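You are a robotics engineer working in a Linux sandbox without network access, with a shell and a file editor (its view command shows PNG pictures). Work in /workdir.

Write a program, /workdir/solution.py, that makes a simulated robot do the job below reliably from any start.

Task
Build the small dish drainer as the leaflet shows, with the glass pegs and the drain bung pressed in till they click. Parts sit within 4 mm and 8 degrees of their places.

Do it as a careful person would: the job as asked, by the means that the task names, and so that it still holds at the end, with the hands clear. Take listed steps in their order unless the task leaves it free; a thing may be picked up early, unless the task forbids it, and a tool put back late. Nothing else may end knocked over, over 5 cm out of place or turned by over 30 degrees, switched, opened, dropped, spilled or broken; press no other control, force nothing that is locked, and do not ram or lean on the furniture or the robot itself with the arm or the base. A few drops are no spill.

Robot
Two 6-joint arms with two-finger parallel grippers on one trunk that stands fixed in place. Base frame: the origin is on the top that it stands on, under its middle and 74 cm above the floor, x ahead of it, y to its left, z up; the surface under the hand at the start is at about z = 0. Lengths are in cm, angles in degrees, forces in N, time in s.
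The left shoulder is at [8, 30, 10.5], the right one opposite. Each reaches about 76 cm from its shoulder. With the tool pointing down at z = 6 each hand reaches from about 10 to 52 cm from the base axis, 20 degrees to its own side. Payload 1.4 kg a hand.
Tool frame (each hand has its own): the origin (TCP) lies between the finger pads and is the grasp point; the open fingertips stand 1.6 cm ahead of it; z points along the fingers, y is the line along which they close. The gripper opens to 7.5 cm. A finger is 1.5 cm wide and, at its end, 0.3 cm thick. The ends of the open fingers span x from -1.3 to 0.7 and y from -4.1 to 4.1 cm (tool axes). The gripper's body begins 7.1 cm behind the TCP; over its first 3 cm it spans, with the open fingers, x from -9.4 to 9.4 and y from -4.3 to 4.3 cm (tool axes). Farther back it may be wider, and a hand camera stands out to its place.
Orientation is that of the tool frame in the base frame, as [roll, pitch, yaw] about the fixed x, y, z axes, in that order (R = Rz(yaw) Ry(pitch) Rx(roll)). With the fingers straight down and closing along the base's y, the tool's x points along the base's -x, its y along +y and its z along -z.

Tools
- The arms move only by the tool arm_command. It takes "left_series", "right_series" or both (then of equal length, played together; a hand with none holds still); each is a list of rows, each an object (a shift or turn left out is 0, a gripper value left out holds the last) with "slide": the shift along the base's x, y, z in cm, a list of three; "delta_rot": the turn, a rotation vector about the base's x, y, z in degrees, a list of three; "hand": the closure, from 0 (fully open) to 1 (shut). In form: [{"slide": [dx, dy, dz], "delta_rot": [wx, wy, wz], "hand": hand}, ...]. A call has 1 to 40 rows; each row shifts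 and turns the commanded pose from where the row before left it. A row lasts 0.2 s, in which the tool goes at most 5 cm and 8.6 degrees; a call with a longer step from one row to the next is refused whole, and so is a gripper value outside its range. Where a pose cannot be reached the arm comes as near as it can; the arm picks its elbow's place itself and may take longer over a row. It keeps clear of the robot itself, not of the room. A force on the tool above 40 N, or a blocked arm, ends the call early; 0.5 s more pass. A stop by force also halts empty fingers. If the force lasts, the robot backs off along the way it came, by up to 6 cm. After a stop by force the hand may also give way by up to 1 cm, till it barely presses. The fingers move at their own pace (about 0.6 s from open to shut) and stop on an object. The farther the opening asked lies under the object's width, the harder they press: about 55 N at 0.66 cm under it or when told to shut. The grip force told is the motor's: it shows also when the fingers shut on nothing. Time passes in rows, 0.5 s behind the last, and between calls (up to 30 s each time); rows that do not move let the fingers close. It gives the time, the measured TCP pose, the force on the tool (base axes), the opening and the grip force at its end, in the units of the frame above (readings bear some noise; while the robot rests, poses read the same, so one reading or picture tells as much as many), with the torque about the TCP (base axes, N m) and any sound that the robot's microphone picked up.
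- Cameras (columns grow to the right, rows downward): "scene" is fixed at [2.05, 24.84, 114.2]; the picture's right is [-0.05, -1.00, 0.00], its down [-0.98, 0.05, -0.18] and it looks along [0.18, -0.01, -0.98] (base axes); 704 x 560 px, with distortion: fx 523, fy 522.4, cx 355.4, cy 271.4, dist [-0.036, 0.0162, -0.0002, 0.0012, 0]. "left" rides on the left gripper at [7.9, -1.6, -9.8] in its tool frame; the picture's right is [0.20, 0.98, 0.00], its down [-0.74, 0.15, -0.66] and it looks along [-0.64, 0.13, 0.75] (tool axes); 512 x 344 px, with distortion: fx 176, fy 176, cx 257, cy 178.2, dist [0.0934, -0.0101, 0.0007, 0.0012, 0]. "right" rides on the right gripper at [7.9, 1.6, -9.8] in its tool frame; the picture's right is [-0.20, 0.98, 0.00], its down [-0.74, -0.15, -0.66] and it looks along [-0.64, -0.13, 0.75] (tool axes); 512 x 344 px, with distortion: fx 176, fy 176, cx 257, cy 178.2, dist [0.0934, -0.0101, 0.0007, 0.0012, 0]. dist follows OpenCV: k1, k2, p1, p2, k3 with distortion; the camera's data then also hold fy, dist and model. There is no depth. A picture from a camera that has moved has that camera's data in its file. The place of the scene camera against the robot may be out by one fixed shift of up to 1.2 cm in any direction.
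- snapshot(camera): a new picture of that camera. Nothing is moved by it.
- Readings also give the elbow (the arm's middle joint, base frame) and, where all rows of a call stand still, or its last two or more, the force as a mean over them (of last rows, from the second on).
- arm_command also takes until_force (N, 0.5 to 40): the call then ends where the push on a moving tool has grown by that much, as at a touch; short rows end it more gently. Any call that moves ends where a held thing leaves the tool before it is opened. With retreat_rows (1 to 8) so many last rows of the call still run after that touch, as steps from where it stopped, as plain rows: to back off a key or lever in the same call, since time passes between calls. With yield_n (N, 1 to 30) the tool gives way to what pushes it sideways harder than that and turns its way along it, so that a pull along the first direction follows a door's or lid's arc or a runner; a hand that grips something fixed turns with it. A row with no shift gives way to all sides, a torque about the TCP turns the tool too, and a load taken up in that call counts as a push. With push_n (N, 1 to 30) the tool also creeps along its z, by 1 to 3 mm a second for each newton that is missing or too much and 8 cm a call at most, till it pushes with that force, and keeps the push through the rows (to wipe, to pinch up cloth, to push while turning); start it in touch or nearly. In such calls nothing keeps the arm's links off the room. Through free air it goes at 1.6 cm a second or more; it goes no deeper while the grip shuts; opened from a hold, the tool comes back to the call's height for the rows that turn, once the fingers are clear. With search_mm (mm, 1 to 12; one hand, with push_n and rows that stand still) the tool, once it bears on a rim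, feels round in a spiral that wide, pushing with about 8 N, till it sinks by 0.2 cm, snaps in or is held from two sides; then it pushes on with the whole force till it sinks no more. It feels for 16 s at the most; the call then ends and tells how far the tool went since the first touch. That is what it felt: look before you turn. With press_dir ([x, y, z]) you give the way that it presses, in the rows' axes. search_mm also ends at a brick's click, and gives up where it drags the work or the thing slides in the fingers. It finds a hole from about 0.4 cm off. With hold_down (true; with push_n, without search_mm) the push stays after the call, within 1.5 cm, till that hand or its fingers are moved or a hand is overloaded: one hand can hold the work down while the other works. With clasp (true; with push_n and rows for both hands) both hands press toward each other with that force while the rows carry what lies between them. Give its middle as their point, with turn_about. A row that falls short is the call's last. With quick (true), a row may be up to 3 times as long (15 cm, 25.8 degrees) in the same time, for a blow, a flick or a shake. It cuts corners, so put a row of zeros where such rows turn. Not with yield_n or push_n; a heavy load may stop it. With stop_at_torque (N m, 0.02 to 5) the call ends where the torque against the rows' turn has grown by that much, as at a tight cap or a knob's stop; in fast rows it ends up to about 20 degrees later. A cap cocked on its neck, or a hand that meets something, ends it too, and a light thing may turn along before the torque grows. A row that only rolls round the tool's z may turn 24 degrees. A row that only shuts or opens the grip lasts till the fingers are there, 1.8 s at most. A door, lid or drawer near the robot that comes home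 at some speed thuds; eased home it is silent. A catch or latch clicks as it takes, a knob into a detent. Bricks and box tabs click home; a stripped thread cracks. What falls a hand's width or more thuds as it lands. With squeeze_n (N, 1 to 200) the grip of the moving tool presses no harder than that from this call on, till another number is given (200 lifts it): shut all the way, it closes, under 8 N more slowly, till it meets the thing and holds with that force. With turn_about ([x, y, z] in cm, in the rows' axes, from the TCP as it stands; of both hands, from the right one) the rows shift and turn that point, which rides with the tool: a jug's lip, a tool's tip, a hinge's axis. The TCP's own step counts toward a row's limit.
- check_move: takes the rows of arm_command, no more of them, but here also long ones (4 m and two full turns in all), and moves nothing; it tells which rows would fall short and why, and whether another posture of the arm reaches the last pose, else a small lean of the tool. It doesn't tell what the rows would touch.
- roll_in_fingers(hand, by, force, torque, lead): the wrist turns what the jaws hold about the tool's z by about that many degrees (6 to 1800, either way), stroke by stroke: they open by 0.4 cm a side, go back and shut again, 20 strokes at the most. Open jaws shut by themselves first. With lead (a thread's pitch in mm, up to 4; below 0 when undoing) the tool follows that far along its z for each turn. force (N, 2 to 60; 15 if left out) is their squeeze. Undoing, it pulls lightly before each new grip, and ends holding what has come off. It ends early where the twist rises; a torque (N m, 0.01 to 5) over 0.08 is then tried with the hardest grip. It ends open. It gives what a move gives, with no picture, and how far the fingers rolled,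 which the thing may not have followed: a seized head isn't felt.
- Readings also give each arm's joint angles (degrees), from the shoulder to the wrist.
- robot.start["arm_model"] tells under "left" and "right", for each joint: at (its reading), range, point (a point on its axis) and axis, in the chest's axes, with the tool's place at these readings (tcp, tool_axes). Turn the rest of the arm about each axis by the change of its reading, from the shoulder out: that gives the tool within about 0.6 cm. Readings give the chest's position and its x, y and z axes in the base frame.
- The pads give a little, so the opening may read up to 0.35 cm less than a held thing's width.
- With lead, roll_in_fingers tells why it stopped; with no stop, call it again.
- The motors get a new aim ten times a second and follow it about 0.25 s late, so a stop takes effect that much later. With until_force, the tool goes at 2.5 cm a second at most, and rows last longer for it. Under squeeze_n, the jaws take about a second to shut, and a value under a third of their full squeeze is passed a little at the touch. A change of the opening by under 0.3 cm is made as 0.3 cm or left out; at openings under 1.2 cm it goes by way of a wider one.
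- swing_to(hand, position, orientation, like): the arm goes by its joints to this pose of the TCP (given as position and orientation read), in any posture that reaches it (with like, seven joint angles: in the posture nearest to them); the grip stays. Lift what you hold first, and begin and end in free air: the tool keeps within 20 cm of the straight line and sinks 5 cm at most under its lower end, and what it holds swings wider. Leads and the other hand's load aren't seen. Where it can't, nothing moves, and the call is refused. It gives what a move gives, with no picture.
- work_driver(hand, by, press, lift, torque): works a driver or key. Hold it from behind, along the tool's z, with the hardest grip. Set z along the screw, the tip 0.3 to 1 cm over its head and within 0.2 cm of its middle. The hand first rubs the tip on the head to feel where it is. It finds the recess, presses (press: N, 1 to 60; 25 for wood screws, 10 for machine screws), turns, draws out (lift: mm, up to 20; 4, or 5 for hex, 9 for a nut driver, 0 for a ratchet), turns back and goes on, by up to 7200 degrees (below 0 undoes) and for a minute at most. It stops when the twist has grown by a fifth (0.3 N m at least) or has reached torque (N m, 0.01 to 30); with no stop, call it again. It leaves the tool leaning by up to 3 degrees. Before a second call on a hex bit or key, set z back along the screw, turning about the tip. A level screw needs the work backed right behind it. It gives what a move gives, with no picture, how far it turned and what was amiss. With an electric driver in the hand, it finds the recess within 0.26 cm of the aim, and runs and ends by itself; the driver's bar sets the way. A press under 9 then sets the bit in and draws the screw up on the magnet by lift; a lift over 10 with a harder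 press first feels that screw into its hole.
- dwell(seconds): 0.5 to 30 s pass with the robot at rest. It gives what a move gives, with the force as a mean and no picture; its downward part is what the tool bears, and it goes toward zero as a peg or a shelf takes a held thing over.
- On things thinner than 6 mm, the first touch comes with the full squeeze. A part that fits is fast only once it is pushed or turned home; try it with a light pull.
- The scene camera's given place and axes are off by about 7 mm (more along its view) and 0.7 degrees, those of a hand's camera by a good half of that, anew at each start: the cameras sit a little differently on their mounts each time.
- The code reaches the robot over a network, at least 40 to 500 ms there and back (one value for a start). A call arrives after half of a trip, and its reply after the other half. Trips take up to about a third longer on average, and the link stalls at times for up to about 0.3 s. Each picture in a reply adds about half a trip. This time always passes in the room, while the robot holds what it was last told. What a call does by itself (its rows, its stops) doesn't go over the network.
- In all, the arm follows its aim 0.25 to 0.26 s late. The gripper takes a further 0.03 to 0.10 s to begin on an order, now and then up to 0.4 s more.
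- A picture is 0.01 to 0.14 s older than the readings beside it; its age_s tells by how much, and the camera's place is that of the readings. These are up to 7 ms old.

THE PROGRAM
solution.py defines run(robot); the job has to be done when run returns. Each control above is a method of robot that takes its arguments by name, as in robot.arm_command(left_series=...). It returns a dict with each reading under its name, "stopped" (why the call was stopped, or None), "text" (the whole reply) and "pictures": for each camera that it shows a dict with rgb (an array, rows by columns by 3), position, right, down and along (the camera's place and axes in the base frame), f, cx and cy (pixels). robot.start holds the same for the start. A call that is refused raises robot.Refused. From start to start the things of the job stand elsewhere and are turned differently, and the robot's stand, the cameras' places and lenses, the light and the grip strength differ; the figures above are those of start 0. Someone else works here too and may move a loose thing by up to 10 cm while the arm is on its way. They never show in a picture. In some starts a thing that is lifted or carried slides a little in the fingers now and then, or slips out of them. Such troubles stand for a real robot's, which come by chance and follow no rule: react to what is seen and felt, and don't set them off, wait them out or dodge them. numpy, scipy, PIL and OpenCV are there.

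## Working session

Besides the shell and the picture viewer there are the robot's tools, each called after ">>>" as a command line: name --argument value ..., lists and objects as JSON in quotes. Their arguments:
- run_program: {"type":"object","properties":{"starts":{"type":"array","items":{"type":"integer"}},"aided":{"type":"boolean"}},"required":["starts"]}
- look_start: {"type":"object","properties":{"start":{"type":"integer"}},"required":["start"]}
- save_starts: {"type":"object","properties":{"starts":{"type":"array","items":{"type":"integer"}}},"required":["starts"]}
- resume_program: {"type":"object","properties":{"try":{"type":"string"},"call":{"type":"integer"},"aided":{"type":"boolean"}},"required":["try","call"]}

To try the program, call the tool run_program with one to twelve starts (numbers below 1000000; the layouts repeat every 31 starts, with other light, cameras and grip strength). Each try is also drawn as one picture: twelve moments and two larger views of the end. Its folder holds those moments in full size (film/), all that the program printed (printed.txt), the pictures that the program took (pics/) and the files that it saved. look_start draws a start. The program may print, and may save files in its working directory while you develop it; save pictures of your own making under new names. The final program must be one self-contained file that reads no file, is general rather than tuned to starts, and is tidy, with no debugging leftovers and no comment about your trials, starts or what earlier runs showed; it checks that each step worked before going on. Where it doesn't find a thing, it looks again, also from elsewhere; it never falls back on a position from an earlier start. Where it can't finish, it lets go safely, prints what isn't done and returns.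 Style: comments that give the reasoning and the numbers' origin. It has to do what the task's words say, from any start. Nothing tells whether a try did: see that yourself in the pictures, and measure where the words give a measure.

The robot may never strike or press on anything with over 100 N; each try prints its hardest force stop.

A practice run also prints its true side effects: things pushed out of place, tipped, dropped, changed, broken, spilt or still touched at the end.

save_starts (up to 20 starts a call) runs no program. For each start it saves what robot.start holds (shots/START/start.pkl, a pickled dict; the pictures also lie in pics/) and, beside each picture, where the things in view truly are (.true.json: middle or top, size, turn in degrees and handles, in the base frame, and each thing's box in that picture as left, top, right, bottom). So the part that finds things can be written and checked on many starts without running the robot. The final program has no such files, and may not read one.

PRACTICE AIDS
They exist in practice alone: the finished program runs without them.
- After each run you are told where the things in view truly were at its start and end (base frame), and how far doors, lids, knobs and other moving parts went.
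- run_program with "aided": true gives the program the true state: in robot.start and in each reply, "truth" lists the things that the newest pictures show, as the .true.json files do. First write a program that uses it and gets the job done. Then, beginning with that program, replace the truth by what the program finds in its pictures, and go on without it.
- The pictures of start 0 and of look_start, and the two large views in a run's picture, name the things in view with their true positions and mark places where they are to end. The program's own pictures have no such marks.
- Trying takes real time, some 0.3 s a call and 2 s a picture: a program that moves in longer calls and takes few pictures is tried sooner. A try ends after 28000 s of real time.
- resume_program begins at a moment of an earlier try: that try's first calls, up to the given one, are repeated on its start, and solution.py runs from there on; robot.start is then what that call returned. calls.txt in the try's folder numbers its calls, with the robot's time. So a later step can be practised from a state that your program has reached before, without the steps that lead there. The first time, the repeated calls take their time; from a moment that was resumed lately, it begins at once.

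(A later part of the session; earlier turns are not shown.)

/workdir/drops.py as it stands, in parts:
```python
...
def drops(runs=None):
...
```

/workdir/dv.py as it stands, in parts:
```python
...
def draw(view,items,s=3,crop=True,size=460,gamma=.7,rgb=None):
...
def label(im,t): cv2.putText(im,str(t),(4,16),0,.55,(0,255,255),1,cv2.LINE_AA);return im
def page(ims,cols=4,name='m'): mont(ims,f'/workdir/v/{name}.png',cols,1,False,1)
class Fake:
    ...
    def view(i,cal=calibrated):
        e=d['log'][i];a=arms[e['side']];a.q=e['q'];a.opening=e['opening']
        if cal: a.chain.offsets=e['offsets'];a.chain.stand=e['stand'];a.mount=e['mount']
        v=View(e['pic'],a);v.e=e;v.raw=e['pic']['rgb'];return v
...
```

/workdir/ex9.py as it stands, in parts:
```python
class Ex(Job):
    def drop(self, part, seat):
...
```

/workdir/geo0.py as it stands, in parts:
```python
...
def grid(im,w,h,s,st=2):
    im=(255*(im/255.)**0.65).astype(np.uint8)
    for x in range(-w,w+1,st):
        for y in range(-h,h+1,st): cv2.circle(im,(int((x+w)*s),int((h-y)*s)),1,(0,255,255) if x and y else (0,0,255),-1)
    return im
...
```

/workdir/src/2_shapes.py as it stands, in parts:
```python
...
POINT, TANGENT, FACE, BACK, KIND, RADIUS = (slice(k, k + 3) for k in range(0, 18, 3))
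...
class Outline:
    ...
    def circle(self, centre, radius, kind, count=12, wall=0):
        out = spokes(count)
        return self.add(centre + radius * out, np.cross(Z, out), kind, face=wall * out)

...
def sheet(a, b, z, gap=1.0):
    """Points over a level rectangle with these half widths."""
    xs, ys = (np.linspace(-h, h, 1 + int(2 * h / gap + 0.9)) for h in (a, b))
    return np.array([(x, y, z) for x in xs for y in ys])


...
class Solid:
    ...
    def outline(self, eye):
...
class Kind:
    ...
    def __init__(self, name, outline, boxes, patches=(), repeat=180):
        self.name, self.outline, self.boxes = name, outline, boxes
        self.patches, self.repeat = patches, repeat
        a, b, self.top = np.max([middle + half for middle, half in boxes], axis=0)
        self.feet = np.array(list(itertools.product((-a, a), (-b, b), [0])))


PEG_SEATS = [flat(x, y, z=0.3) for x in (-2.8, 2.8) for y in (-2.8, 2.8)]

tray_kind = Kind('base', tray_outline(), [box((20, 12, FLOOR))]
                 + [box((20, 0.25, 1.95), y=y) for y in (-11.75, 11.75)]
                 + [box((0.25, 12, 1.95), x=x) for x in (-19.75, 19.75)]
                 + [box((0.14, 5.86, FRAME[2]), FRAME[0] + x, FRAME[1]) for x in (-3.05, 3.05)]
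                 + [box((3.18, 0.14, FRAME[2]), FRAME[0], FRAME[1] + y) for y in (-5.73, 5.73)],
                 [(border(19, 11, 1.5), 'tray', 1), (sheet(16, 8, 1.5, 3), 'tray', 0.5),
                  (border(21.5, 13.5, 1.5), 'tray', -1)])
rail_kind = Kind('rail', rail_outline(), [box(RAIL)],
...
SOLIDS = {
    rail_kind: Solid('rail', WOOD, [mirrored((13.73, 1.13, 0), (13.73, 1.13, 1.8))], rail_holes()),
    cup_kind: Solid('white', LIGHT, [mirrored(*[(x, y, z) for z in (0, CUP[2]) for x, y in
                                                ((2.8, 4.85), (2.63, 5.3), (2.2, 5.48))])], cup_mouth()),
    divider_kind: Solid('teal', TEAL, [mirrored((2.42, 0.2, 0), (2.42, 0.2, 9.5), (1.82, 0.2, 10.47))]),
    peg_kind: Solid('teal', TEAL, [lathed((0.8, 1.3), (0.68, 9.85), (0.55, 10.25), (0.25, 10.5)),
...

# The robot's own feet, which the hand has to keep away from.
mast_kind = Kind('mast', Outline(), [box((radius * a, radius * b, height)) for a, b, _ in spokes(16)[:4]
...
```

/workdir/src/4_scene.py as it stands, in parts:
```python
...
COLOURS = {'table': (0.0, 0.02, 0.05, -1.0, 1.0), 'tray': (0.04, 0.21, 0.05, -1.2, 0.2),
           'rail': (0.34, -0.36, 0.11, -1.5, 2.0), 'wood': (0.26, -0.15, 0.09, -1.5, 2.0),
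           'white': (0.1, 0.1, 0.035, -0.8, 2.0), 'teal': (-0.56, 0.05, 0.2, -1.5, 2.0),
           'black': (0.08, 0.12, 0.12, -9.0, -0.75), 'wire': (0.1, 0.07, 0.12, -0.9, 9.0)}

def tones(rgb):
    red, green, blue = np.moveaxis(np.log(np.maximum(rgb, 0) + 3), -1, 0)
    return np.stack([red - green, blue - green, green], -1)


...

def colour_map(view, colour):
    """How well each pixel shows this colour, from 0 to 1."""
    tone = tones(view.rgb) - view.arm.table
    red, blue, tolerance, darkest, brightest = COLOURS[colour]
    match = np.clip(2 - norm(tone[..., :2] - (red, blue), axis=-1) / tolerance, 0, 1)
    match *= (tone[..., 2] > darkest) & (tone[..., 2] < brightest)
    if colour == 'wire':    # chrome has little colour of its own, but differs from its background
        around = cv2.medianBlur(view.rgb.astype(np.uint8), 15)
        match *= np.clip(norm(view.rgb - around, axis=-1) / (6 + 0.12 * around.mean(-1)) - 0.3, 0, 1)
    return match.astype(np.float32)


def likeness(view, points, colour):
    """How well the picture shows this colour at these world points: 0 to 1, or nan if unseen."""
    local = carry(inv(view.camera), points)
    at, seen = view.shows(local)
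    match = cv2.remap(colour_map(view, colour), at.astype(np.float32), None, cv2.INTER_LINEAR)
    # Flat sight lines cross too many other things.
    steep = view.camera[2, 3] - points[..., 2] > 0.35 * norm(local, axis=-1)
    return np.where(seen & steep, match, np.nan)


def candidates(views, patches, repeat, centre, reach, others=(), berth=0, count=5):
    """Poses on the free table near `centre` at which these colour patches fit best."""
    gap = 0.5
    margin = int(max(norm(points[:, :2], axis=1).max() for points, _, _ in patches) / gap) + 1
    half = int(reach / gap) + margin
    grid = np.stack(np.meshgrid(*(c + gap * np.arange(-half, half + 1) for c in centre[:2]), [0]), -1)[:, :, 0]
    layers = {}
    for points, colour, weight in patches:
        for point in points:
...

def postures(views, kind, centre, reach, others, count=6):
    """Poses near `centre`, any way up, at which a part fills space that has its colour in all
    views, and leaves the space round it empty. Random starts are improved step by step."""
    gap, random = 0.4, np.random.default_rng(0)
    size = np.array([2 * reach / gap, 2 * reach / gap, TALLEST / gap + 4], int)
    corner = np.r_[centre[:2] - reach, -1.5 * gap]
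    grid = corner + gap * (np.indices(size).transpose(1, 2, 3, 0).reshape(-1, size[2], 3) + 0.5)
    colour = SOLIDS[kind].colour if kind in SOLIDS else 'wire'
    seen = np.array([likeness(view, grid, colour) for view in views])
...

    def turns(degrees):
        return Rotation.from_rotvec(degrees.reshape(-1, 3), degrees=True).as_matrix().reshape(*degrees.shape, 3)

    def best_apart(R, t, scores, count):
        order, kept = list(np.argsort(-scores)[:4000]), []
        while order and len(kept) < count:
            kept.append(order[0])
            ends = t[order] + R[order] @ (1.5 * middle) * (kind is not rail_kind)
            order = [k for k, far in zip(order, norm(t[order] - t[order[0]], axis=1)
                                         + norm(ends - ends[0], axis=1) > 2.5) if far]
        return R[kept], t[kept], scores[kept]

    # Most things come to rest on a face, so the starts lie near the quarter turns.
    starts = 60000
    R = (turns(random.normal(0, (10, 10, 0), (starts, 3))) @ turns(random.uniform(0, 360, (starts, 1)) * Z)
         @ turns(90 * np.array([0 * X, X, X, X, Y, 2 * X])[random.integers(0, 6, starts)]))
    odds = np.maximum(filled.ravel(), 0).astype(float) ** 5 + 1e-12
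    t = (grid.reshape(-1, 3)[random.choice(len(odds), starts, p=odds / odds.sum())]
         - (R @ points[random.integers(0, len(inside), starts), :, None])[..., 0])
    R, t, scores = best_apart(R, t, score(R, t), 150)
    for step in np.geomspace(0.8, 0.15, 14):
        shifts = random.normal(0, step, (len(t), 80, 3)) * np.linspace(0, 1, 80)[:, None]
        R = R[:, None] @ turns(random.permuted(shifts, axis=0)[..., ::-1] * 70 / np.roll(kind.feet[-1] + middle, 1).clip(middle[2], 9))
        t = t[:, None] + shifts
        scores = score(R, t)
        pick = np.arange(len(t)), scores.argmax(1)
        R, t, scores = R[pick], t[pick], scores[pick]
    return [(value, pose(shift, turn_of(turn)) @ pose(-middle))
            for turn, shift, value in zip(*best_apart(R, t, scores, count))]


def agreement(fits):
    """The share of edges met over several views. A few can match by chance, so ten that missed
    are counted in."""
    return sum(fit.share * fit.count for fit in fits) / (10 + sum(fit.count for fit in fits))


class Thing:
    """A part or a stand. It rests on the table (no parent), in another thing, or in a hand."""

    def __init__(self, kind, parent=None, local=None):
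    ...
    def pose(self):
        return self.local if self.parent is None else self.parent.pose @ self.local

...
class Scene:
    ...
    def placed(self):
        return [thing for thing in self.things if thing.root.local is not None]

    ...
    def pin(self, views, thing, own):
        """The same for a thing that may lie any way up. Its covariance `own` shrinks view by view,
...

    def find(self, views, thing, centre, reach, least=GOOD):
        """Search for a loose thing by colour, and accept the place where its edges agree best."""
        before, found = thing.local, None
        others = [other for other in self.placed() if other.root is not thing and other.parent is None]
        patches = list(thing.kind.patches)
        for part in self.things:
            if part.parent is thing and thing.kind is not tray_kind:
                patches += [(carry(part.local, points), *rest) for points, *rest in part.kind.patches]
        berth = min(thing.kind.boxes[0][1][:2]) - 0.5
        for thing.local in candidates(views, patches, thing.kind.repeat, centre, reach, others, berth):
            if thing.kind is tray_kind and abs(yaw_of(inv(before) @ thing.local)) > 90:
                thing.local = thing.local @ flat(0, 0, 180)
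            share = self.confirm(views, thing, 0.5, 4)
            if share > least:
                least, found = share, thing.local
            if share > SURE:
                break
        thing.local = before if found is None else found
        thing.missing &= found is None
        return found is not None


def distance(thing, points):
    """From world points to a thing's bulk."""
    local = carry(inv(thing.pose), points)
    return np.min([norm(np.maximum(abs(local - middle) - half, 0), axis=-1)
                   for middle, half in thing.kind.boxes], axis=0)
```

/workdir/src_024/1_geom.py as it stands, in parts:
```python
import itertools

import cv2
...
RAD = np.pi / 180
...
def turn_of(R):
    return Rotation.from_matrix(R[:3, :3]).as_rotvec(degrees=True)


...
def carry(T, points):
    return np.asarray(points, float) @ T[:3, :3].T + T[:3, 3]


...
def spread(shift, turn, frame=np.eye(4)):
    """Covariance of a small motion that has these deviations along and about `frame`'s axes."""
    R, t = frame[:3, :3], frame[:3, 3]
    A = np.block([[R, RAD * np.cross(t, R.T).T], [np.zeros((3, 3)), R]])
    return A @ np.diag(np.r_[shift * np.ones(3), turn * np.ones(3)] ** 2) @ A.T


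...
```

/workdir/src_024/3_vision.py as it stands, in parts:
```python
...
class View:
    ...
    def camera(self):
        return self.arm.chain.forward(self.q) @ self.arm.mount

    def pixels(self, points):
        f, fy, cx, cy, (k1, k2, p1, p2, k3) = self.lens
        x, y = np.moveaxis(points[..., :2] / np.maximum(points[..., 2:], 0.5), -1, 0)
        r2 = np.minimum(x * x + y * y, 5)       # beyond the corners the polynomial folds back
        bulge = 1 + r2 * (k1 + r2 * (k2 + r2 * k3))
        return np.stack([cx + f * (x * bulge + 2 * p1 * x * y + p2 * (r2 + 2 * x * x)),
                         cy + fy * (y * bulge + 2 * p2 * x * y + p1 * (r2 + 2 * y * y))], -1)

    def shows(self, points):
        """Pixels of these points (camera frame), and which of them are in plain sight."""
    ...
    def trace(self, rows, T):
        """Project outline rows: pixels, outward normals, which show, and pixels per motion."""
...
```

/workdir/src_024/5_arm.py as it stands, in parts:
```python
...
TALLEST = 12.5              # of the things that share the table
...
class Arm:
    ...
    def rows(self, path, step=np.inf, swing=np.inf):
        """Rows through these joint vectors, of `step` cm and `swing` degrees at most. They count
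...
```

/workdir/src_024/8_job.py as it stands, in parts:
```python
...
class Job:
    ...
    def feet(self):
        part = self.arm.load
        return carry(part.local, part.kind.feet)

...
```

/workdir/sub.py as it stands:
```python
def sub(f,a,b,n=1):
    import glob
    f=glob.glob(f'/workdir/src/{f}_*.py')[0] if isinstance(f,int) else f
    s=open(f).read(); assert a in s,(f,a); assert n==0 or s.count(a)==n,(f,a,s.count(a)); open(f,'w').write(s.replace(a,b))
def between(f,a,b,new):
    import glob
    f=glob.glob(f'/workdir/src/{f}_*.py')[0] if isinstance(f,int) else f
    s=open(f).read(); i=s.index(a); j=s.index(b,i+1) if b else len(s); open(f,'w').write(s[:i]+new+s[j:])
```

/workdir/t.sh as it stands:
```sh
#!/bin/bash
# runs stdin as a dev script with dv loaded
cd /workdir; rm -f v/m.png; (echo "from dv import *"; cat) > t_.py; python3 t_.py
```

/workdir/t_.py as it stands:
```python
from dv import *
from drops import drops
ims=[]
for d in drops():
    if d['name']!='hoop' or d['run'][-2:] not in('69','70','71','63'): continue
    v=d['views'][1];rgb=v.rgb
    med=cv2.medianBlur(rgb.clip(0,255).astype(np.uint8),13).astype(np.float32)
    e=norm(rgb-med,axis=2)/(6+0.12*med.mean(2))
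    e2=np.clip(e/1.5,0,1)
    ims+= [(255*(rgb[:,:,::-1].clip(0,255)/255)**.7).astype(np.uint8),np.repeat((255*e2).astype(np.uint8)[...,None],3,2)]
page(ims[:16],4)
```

View /workdir/v/m.png

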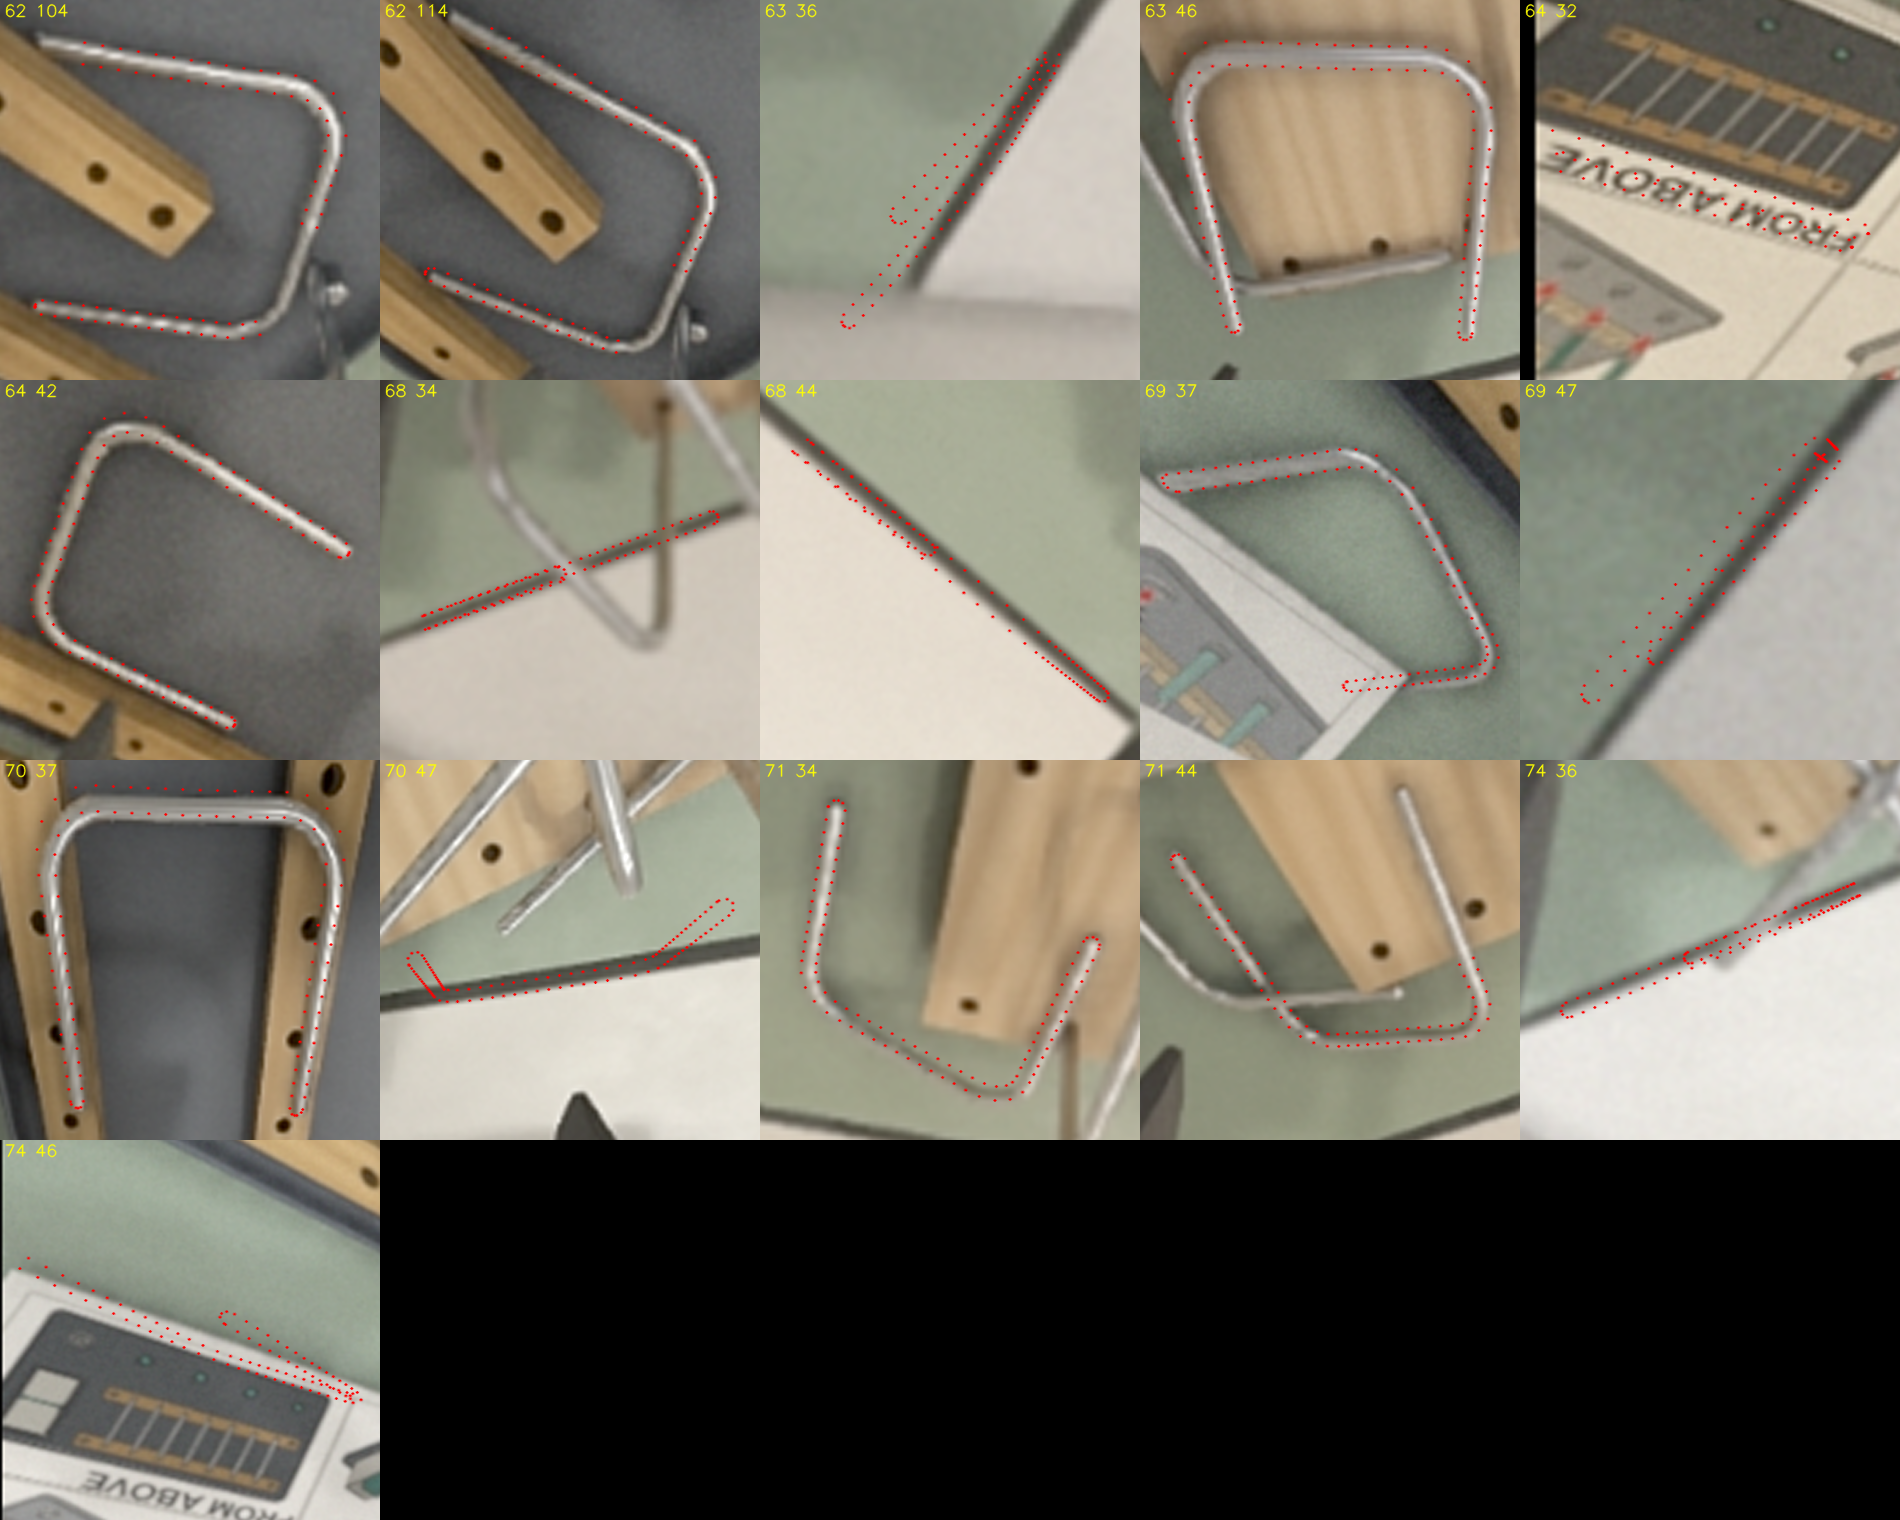

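```bash
cd /workdir; python3 - <<'E'
from sub import *
between(4,'def colour_map(','def candidates(','''def colour_map(view, colour):
    """How well each pixel shows this colour, from 0 to 1."""
    tone = tones(view.rgb) - view.arm.table
    red, blue, tolerance, darkest, brightest = COLOURS[colour]
    match = np.clip(2 - norm(tone[..., :2] - (red, blue), axis=-1) / tolerance, 0, 1)
    if colour == 'wire':    # chrome has little colour of its own, but differs from its background
        around = cv2.medianBlur(view.rgb.astype(np.uint8), 17)
        apart = norm(view.rgb - around, axis=-1) / (6 + 0.12 * around.mean(-1))
        match = (0.6 + 0.4 * match) * np.clip(apart - 0.3, 0, 1)
    return np.float32(match * (tone[..., 2] > darkest) * (tone[..., 2] < brightest))


def likeness(view, points, colour, known=()):
    """How well the picture shows this colour at these world points: 0 to 1, or nan if they are
    unseen or in line with one of the `known` things."""
    match, eye = colour_map(view, colour), inv(view.camera)
    for thing in known:
        local = carry(eye @ thing.pose, thing.kind.grains)
        for at, depth in zip(view.pixels(local), local[:, 2]):
            if depth > 2:
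                cv2.circle(match, at.round().astype(int), int(2 + 0.35 * view.lens[0] / depth), np.nan, -1)
    local = carry(eye, points)
    at, seen = view.shows(local)
    match = cv2.remap(match, at.astype(np.float32), None, cv2.INTER_LINEAR)
    # Flat sight lines cross too many other things.
    steep = view.camera[2, 3] - points[..., 2] > 0.35 * norm(local, axis=-1)
    return np.where(seen & steep, match, np.nan)


''')
sub(4,"'wire': (0.1, 0.07, 0.12, -0.9, 9.0)","'wire': (0.1, 0.07, 0.12, -0.5, 9.0)")
sub(2,'''        self.feet = np.array(list(itertools.product((-a, a), (-b, b), [0])))
''','''        self.feet = np.array(list(itertools.product((-a, a), (-b, b), [0])))
        self.middle = self.top / 2 * Z

    @functools.cached_property
    def grains(self):
        """Points 5 mm apart that fill the thing, 2.5 mm within its faces."""
        if self.name == 'hoop':
            return self.outline.rows[:, POINT]
        inner = [(middle, np.maximum(half - 0.25, 0)) for middle, half in self.boxes]
        return np.vstack([middle + sheet(a, b, z, 0.5) for middle, (a, b, c) in inner
                          for z in np.linspace(-c, c, 1 + int(4 * c + 0.9))])
''')
sub(1,'import itertools\n','import functools\nimport itertools\n')
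between(4,'def postures(','def agreement(','''def turns(degrees):
    return Rotation.from_rotvec(degrees.reshape(-1, 3), degrees=True).as_matrix().reshape(*degrees.shape, 3)


class Cloud:
    """The space round `centre` in 4 mm cells: how well all views give each cell a part's colour.
    The part lies where it fills such cells and leaves those round it empty."""
    GAP = 0.4

    def __init__(self, views, kind, centre, reach, others):
        self.kind, self.random = kind, np.random.default_rng(0)
        self.size = (np.array([2 * reach, 2 * reach, TALLEST + 1]) / self.GAP).astype(int)
        self.corner = np.r_[centre[:2] - reach, -1.5 * self.GAP]
        cells = np.indices(self.size).transpose(1, 2, 3, 0).reshape(-1, self.size[2], 3)
        self.grid = self.corner + self.GAP * (cells + 0.5)
        alike = [other for other in others if PAINT.get(other.kind) == PAINT[kind]]
        seen = np.array([likeness(view, self.grid, PAINT[kind], alike) for view in views])
        filled = np.nansum(seen, axis=0) / ((~np.isnan(seen)).sum(0) + 1.5)
        for other in others:
            near = norm((self.grid[:, 0] - other.pose[:3, 3])[:, :2], axis=1) < norm(other.kind.feet[0]) + 1
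            filled[near] *= distance(other, self.grid[near] + 0.2 * Z) > 0
        filled[:, 0] = -1
        self.filled = filled.reshape(self.size)
        around = self.random.uniform(kind.feet[0] - 1.3, kind.feet[-1] + 2 * kind.middle + 1.3, (9000, 3))
        away = distance(Thing(kind, None, np.eye(4)), around)
        inside = self.random.permutation(np.resize(kind.grains, (max(50, len(kind.grains)), 3)))
        self.points = np.vstack([inside[:50], around[(away > 0.7) & (away < 1.3)][:50]]) - kind.middle

    def score(self, R, t):
        index = ((R @ self.points.T).swapaxes(-1, -2) + (t - self.corner)[..., None, :]) / self.GAP
        found = self.filled[tuple(np.moveaxis(np.clip(index.astype(int), 0, self.size - 1), -1, 0))]
        return found[..., :50].mean(-1) - 0.8 * np.maximum(found[..., 50:], 0).mean(-1)

    def best(self, R, t, count):
        """The best poses that differ from each other."""
        scores, kept = self.score(R, t), []
        order = np.argsort(-scores)[:5000]
        while len(order) and len(kept) < count:
            kept.append(order[0])
            order = order[norm(t[order] - t[order[0]], axis=1)
                          + 2 * norm(R[order, :, 2] - R[order[0], :, 2], axis=1) > 2]
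        return R[kept], t[kept], scores[kept]

    def postures(self, count=8, starts=60000):
        """Scores and poses. Random starts near the quarter turns are improved step by step."""
        random, kind = self.random, self.kind
        R = (turns(random.normal(0, (10, 10, 0), (starts, 3))) @ turns(random.uniform(0, 360, (starts, 1)) * Z)
             @ turns(90 * np.array([0 * X, X, X, Y, 2 * X])[random.integers(0, 5, starts)]))
        odds = np.maximum(self.filled.ravel(), 0.01).astype(float) ** 4
        t = (self.grid.reshape(-1, 3)[random.choice(len(odds), starts, p=odds / odds.sum())]
             - (R @ self.points[random.integers(0, 50, starts), :, None])[..., 0])
        R, t, _ = self.best(R, t, 200)
        levers = np.sqrt((self.points ** 2).mean(0).sum() - (self.points ** 2).mean(0))
        for step in np.geomspace(0.7, 0.12, 14):
            shifts, swings = random.normal(0, step, (2, len(t), 80, 3)) * np.linspace(0, 1, 80)[:, None]
            R, t = R[:, None] @ turns(swings / levers / RAD), t[:, None] + shifts
            pick = np.arange(len(t)), self.score(R, t).argmax(1)
            R, t = R[pick], t[pick]
        return [(score, pose(shift, turn_of(turn)) @ pose(-kind.middle))
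                for turn, shift, score in zip(*self.best(R, t, count))]


''')
sub(2,'''# The robot's own feet''','''PAINT = {hoop_kind: 'wire', **{kind: solid.colour for kind, solid in SOLIDS.items()}}

# The robot's own feet''')
sub(4,'''    def find(self, views''','''    def drop(self, thing):
        """How far a thing would sink before it rests on another or on the table; below 0 it
        reaches into one."""
        points = carry(thing.pose, thing.kind.grains)
        falls = np.arange(-1, 3, 0.1)
        points = points - falls[:, None, None] * Z
        room = np.min([points[..., 2]] + [distance(other, points) for other in self.placed()
                                          if other is not thing], axis=0).min(1)
        free = room > 0.2
        rests = falls[:-1][free[:-1] & ~free[1:]]
        return rests[abs(rests).argmin()] if len(rests) else 3 if free.all() else -1

    def find(self, views''')
E
cat > tfall.py <<'E'
from drops import *
import time
kinds=sys.argv[1].split(',');ims=[]
for d in drops():
    if d['name'] not in kinds: continue
    part,scene,views=d['part'],d['scene'],d['views'];t0=time.time()
    others=[t for t in scene.placed() if t is not part]
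    G=Cloud(views,part.kind,d['centre'],24,others).postures();t1=time.time();res=[]
    for val,T in G:
        part.local=T
        sh=scene.pin(views,part,spread(.3,4,pose(part.kind.top/2*Z)))
        res.append((sh,val,part.local,scene.drop(part)))
    t=d['truth'];mid=lambda T:carry(T,part.kind.top/2*Z)
    k=int(np.argmax([r[0]+r[1]-.15*max(0,abs(r[3])-.5) for r in res]));T=res[k][2]
    ok=[i for i,r in enumerate(res) if t and norm(mid(r[2])-t['centre'])<2]
    print(d['run'][-2:],d['i'],d['name'],'best',k,'ok',ok,mid(T).round(1),'tilt %.0f'%np.degrees(np.arccos(T[2,2])),t and (t['centre'],t['tilt']),' '.join('%.0f/%.0f/%.1f'%(100*r[1],100*r[0],r[3]) for r in res[:6]),flush=True)
    part.local=T
    vs=sorted(views,key=lambda v:-v.trace(scene.outline(v,part),inv(v.camera)@T)[2].sum())
    for v in vs[:1]: ims.append(label(draw(v,[(scene.outline(v,part),inv(v.camera)@T)],size=300,rgb=v.raw),'%s %d'%(d['run'][-2:],d['i'])))
page(ims,6)
E
python3 tfall.py hoop
```

```text
62 104 hoop best 0 ok [7] [30.9 41.5  1. ] tilt 90 ([28.7, 41.9, 1.1], 90) 49/68/-0.1 48/70/-0.7 42/57/-0.1 42/62/-0.5 41/51/2.0 40/60/0.3
62 114 hoop best 0 ok [] [30.2 42.7  0.8] tilt 90 ([33.7, 75.1, 2.1], 90) 52/84/-1.0 46/31/-1.0 45/65/-1.0 45/15/-1.0 42/13/-0.3 41/41/-0.4
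63 36 hoop best 0 ok [] [51.3 45.5  2.5] tilt 89 ([27.2, 65.3, 6.7], 90) 41/60/0.2 35/61/0.3 35/47/-0.3 35/63/0.5 35/54/3.0 35/68/1.8
63 46 hoop best 0 ok [0, 4, 6] [29.9 65.7  3.5] tilt 94 ([30.5, 65.2, 3.6], 93) 57/77/-0.0 53/78/-0.6 47/72/-0.6 44/64/-0.0 43/54/-1.0 43/64/-0.9
64 32 hoop best 1 ok [] [42.1 20.5  0.7] tilt 88 ([30.6, 42.8, 5.5], 0) 43/47/-0.5 41/59/-0.2 41/57/-0.3 41/42/-0.0 40/47/-0.3 40/59/-1.0
64 42 hoop best 0 ok [0] [27.6 34.9  0.8] tilt 91 ([28.5, 34.4, 1.1], 90) 71/88/-0.4 51/52/0.1 47/45/-1.0 46/70/0.5 45/60/-0.1 45/66/-0.1
68 34 hoop best 4 ok [] [51.4 48.   5. ] tilt 155 ([38.7, 63.0, 7.7], 0) 45/33/3.0 39/53/0.5 38/39/3.0 37/32/3.0 36/57/-0.0 36/30/3.0
68 44 hoop best 3 ok [] [52.3 47.1  5.3] tilt 106 ([35.3, 63.5, 7.7], 0) 41/49/-0.3 41/43/3.0 41/60/-0.3 40/65/-0.0 39/37/3.0 38/44/3.0
69 37 hoop best 1 ok [1, 2, 4] [45.6 41.6  0.3] tilt 92 ([45.6, 42.2, 0.5], 92) 45/40/1.7 45/74/-0.1 44/70/-0.2 40/59/2.7 39/72/-0.3 38/37/0.9
69 47 hoop best 3 ok [3] [24.9 62.4  7.4] tilt 1 ([25.0, 62.7, 7.7], 0) 38/68/0.5 38/59/-0.0 37/66/-1.0 36/86/-0.4 36/40/-1.0 35/42/-0.6
70 37 hoop best 0 ok [0, 1, 5] [29.8 37.6  2.8] tilt 90 ([29.8, 37.9, 2.9], 90) 63/84/-0.1 53/58/-0.2 43/55/3.0 42/56/-0.6 41/46/0.1 40/62/0.2
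70 47 hoop best 3 ok [] [29.7 35.5  2.9] tilt 91 ([18.0, 66.0, 6.7], 90) 37/55/-0.6 36/45/-1.0 35/33/-1.0 34/77/-0.1 34/58/0.6 33/23/1.2
71 34 hoop best 0 ok [0, 7] [36.4 64.6  1.5] tilt 93 ([36.2, 64.7, 1.8], 90) 48/87/-1.0 38/64/-0.0 36/41/-0.1 35/41/-0.3 34/72/-1.0 34/63/-0.1
71 44 hoop best 1 ok [1, 3, 7] [39.1 61.1  1.9] tilt 110 ([38.9, 61.3, 1.9], 108) 56/82/-0.7 54/87/-0.1 43/62/-0.9 42/70/-0.4 40/64/-1.0 38/52/-0.5
74 36 hoop best 0 ok [] [44.9 68.7  3.3] tilt 99 ([33.6, 62.7, 6.7], 90) 39/69/-0.5 35/46/3.0 35/53/1.9 34/62/-0.5 34/58/0.6 34/50/-1.0
74 46 hoop best 6 ok [] [39.1 62.5  3. ] tilt 98 ([31.4, 34.7, 7.3], 0) 46/47/-0.3 46/48/-0.0 43/60/0.3 43/43/-0.3 42/43/-0.6 42/51/-0.5
```

```bash
cd /workdir; ./t.sh <<E
from drops import drops
ims=[]
for d in drops():
    if (d['run'][-2:],d['i']) not in(('74',46),('74',36)): continue
    for v in d['views']:
        e=colour_map(v,'wire')
        ims+= [np.hstack([(255*(v.rgb[:,:,::-1].clip(0,255)/255)**.7).astype(np.uint8),np.repeat((255*e).astype(np.uint8)[...,None],3,2)])]
page(ims[:16],2)
E
```

```text
(no output)
```

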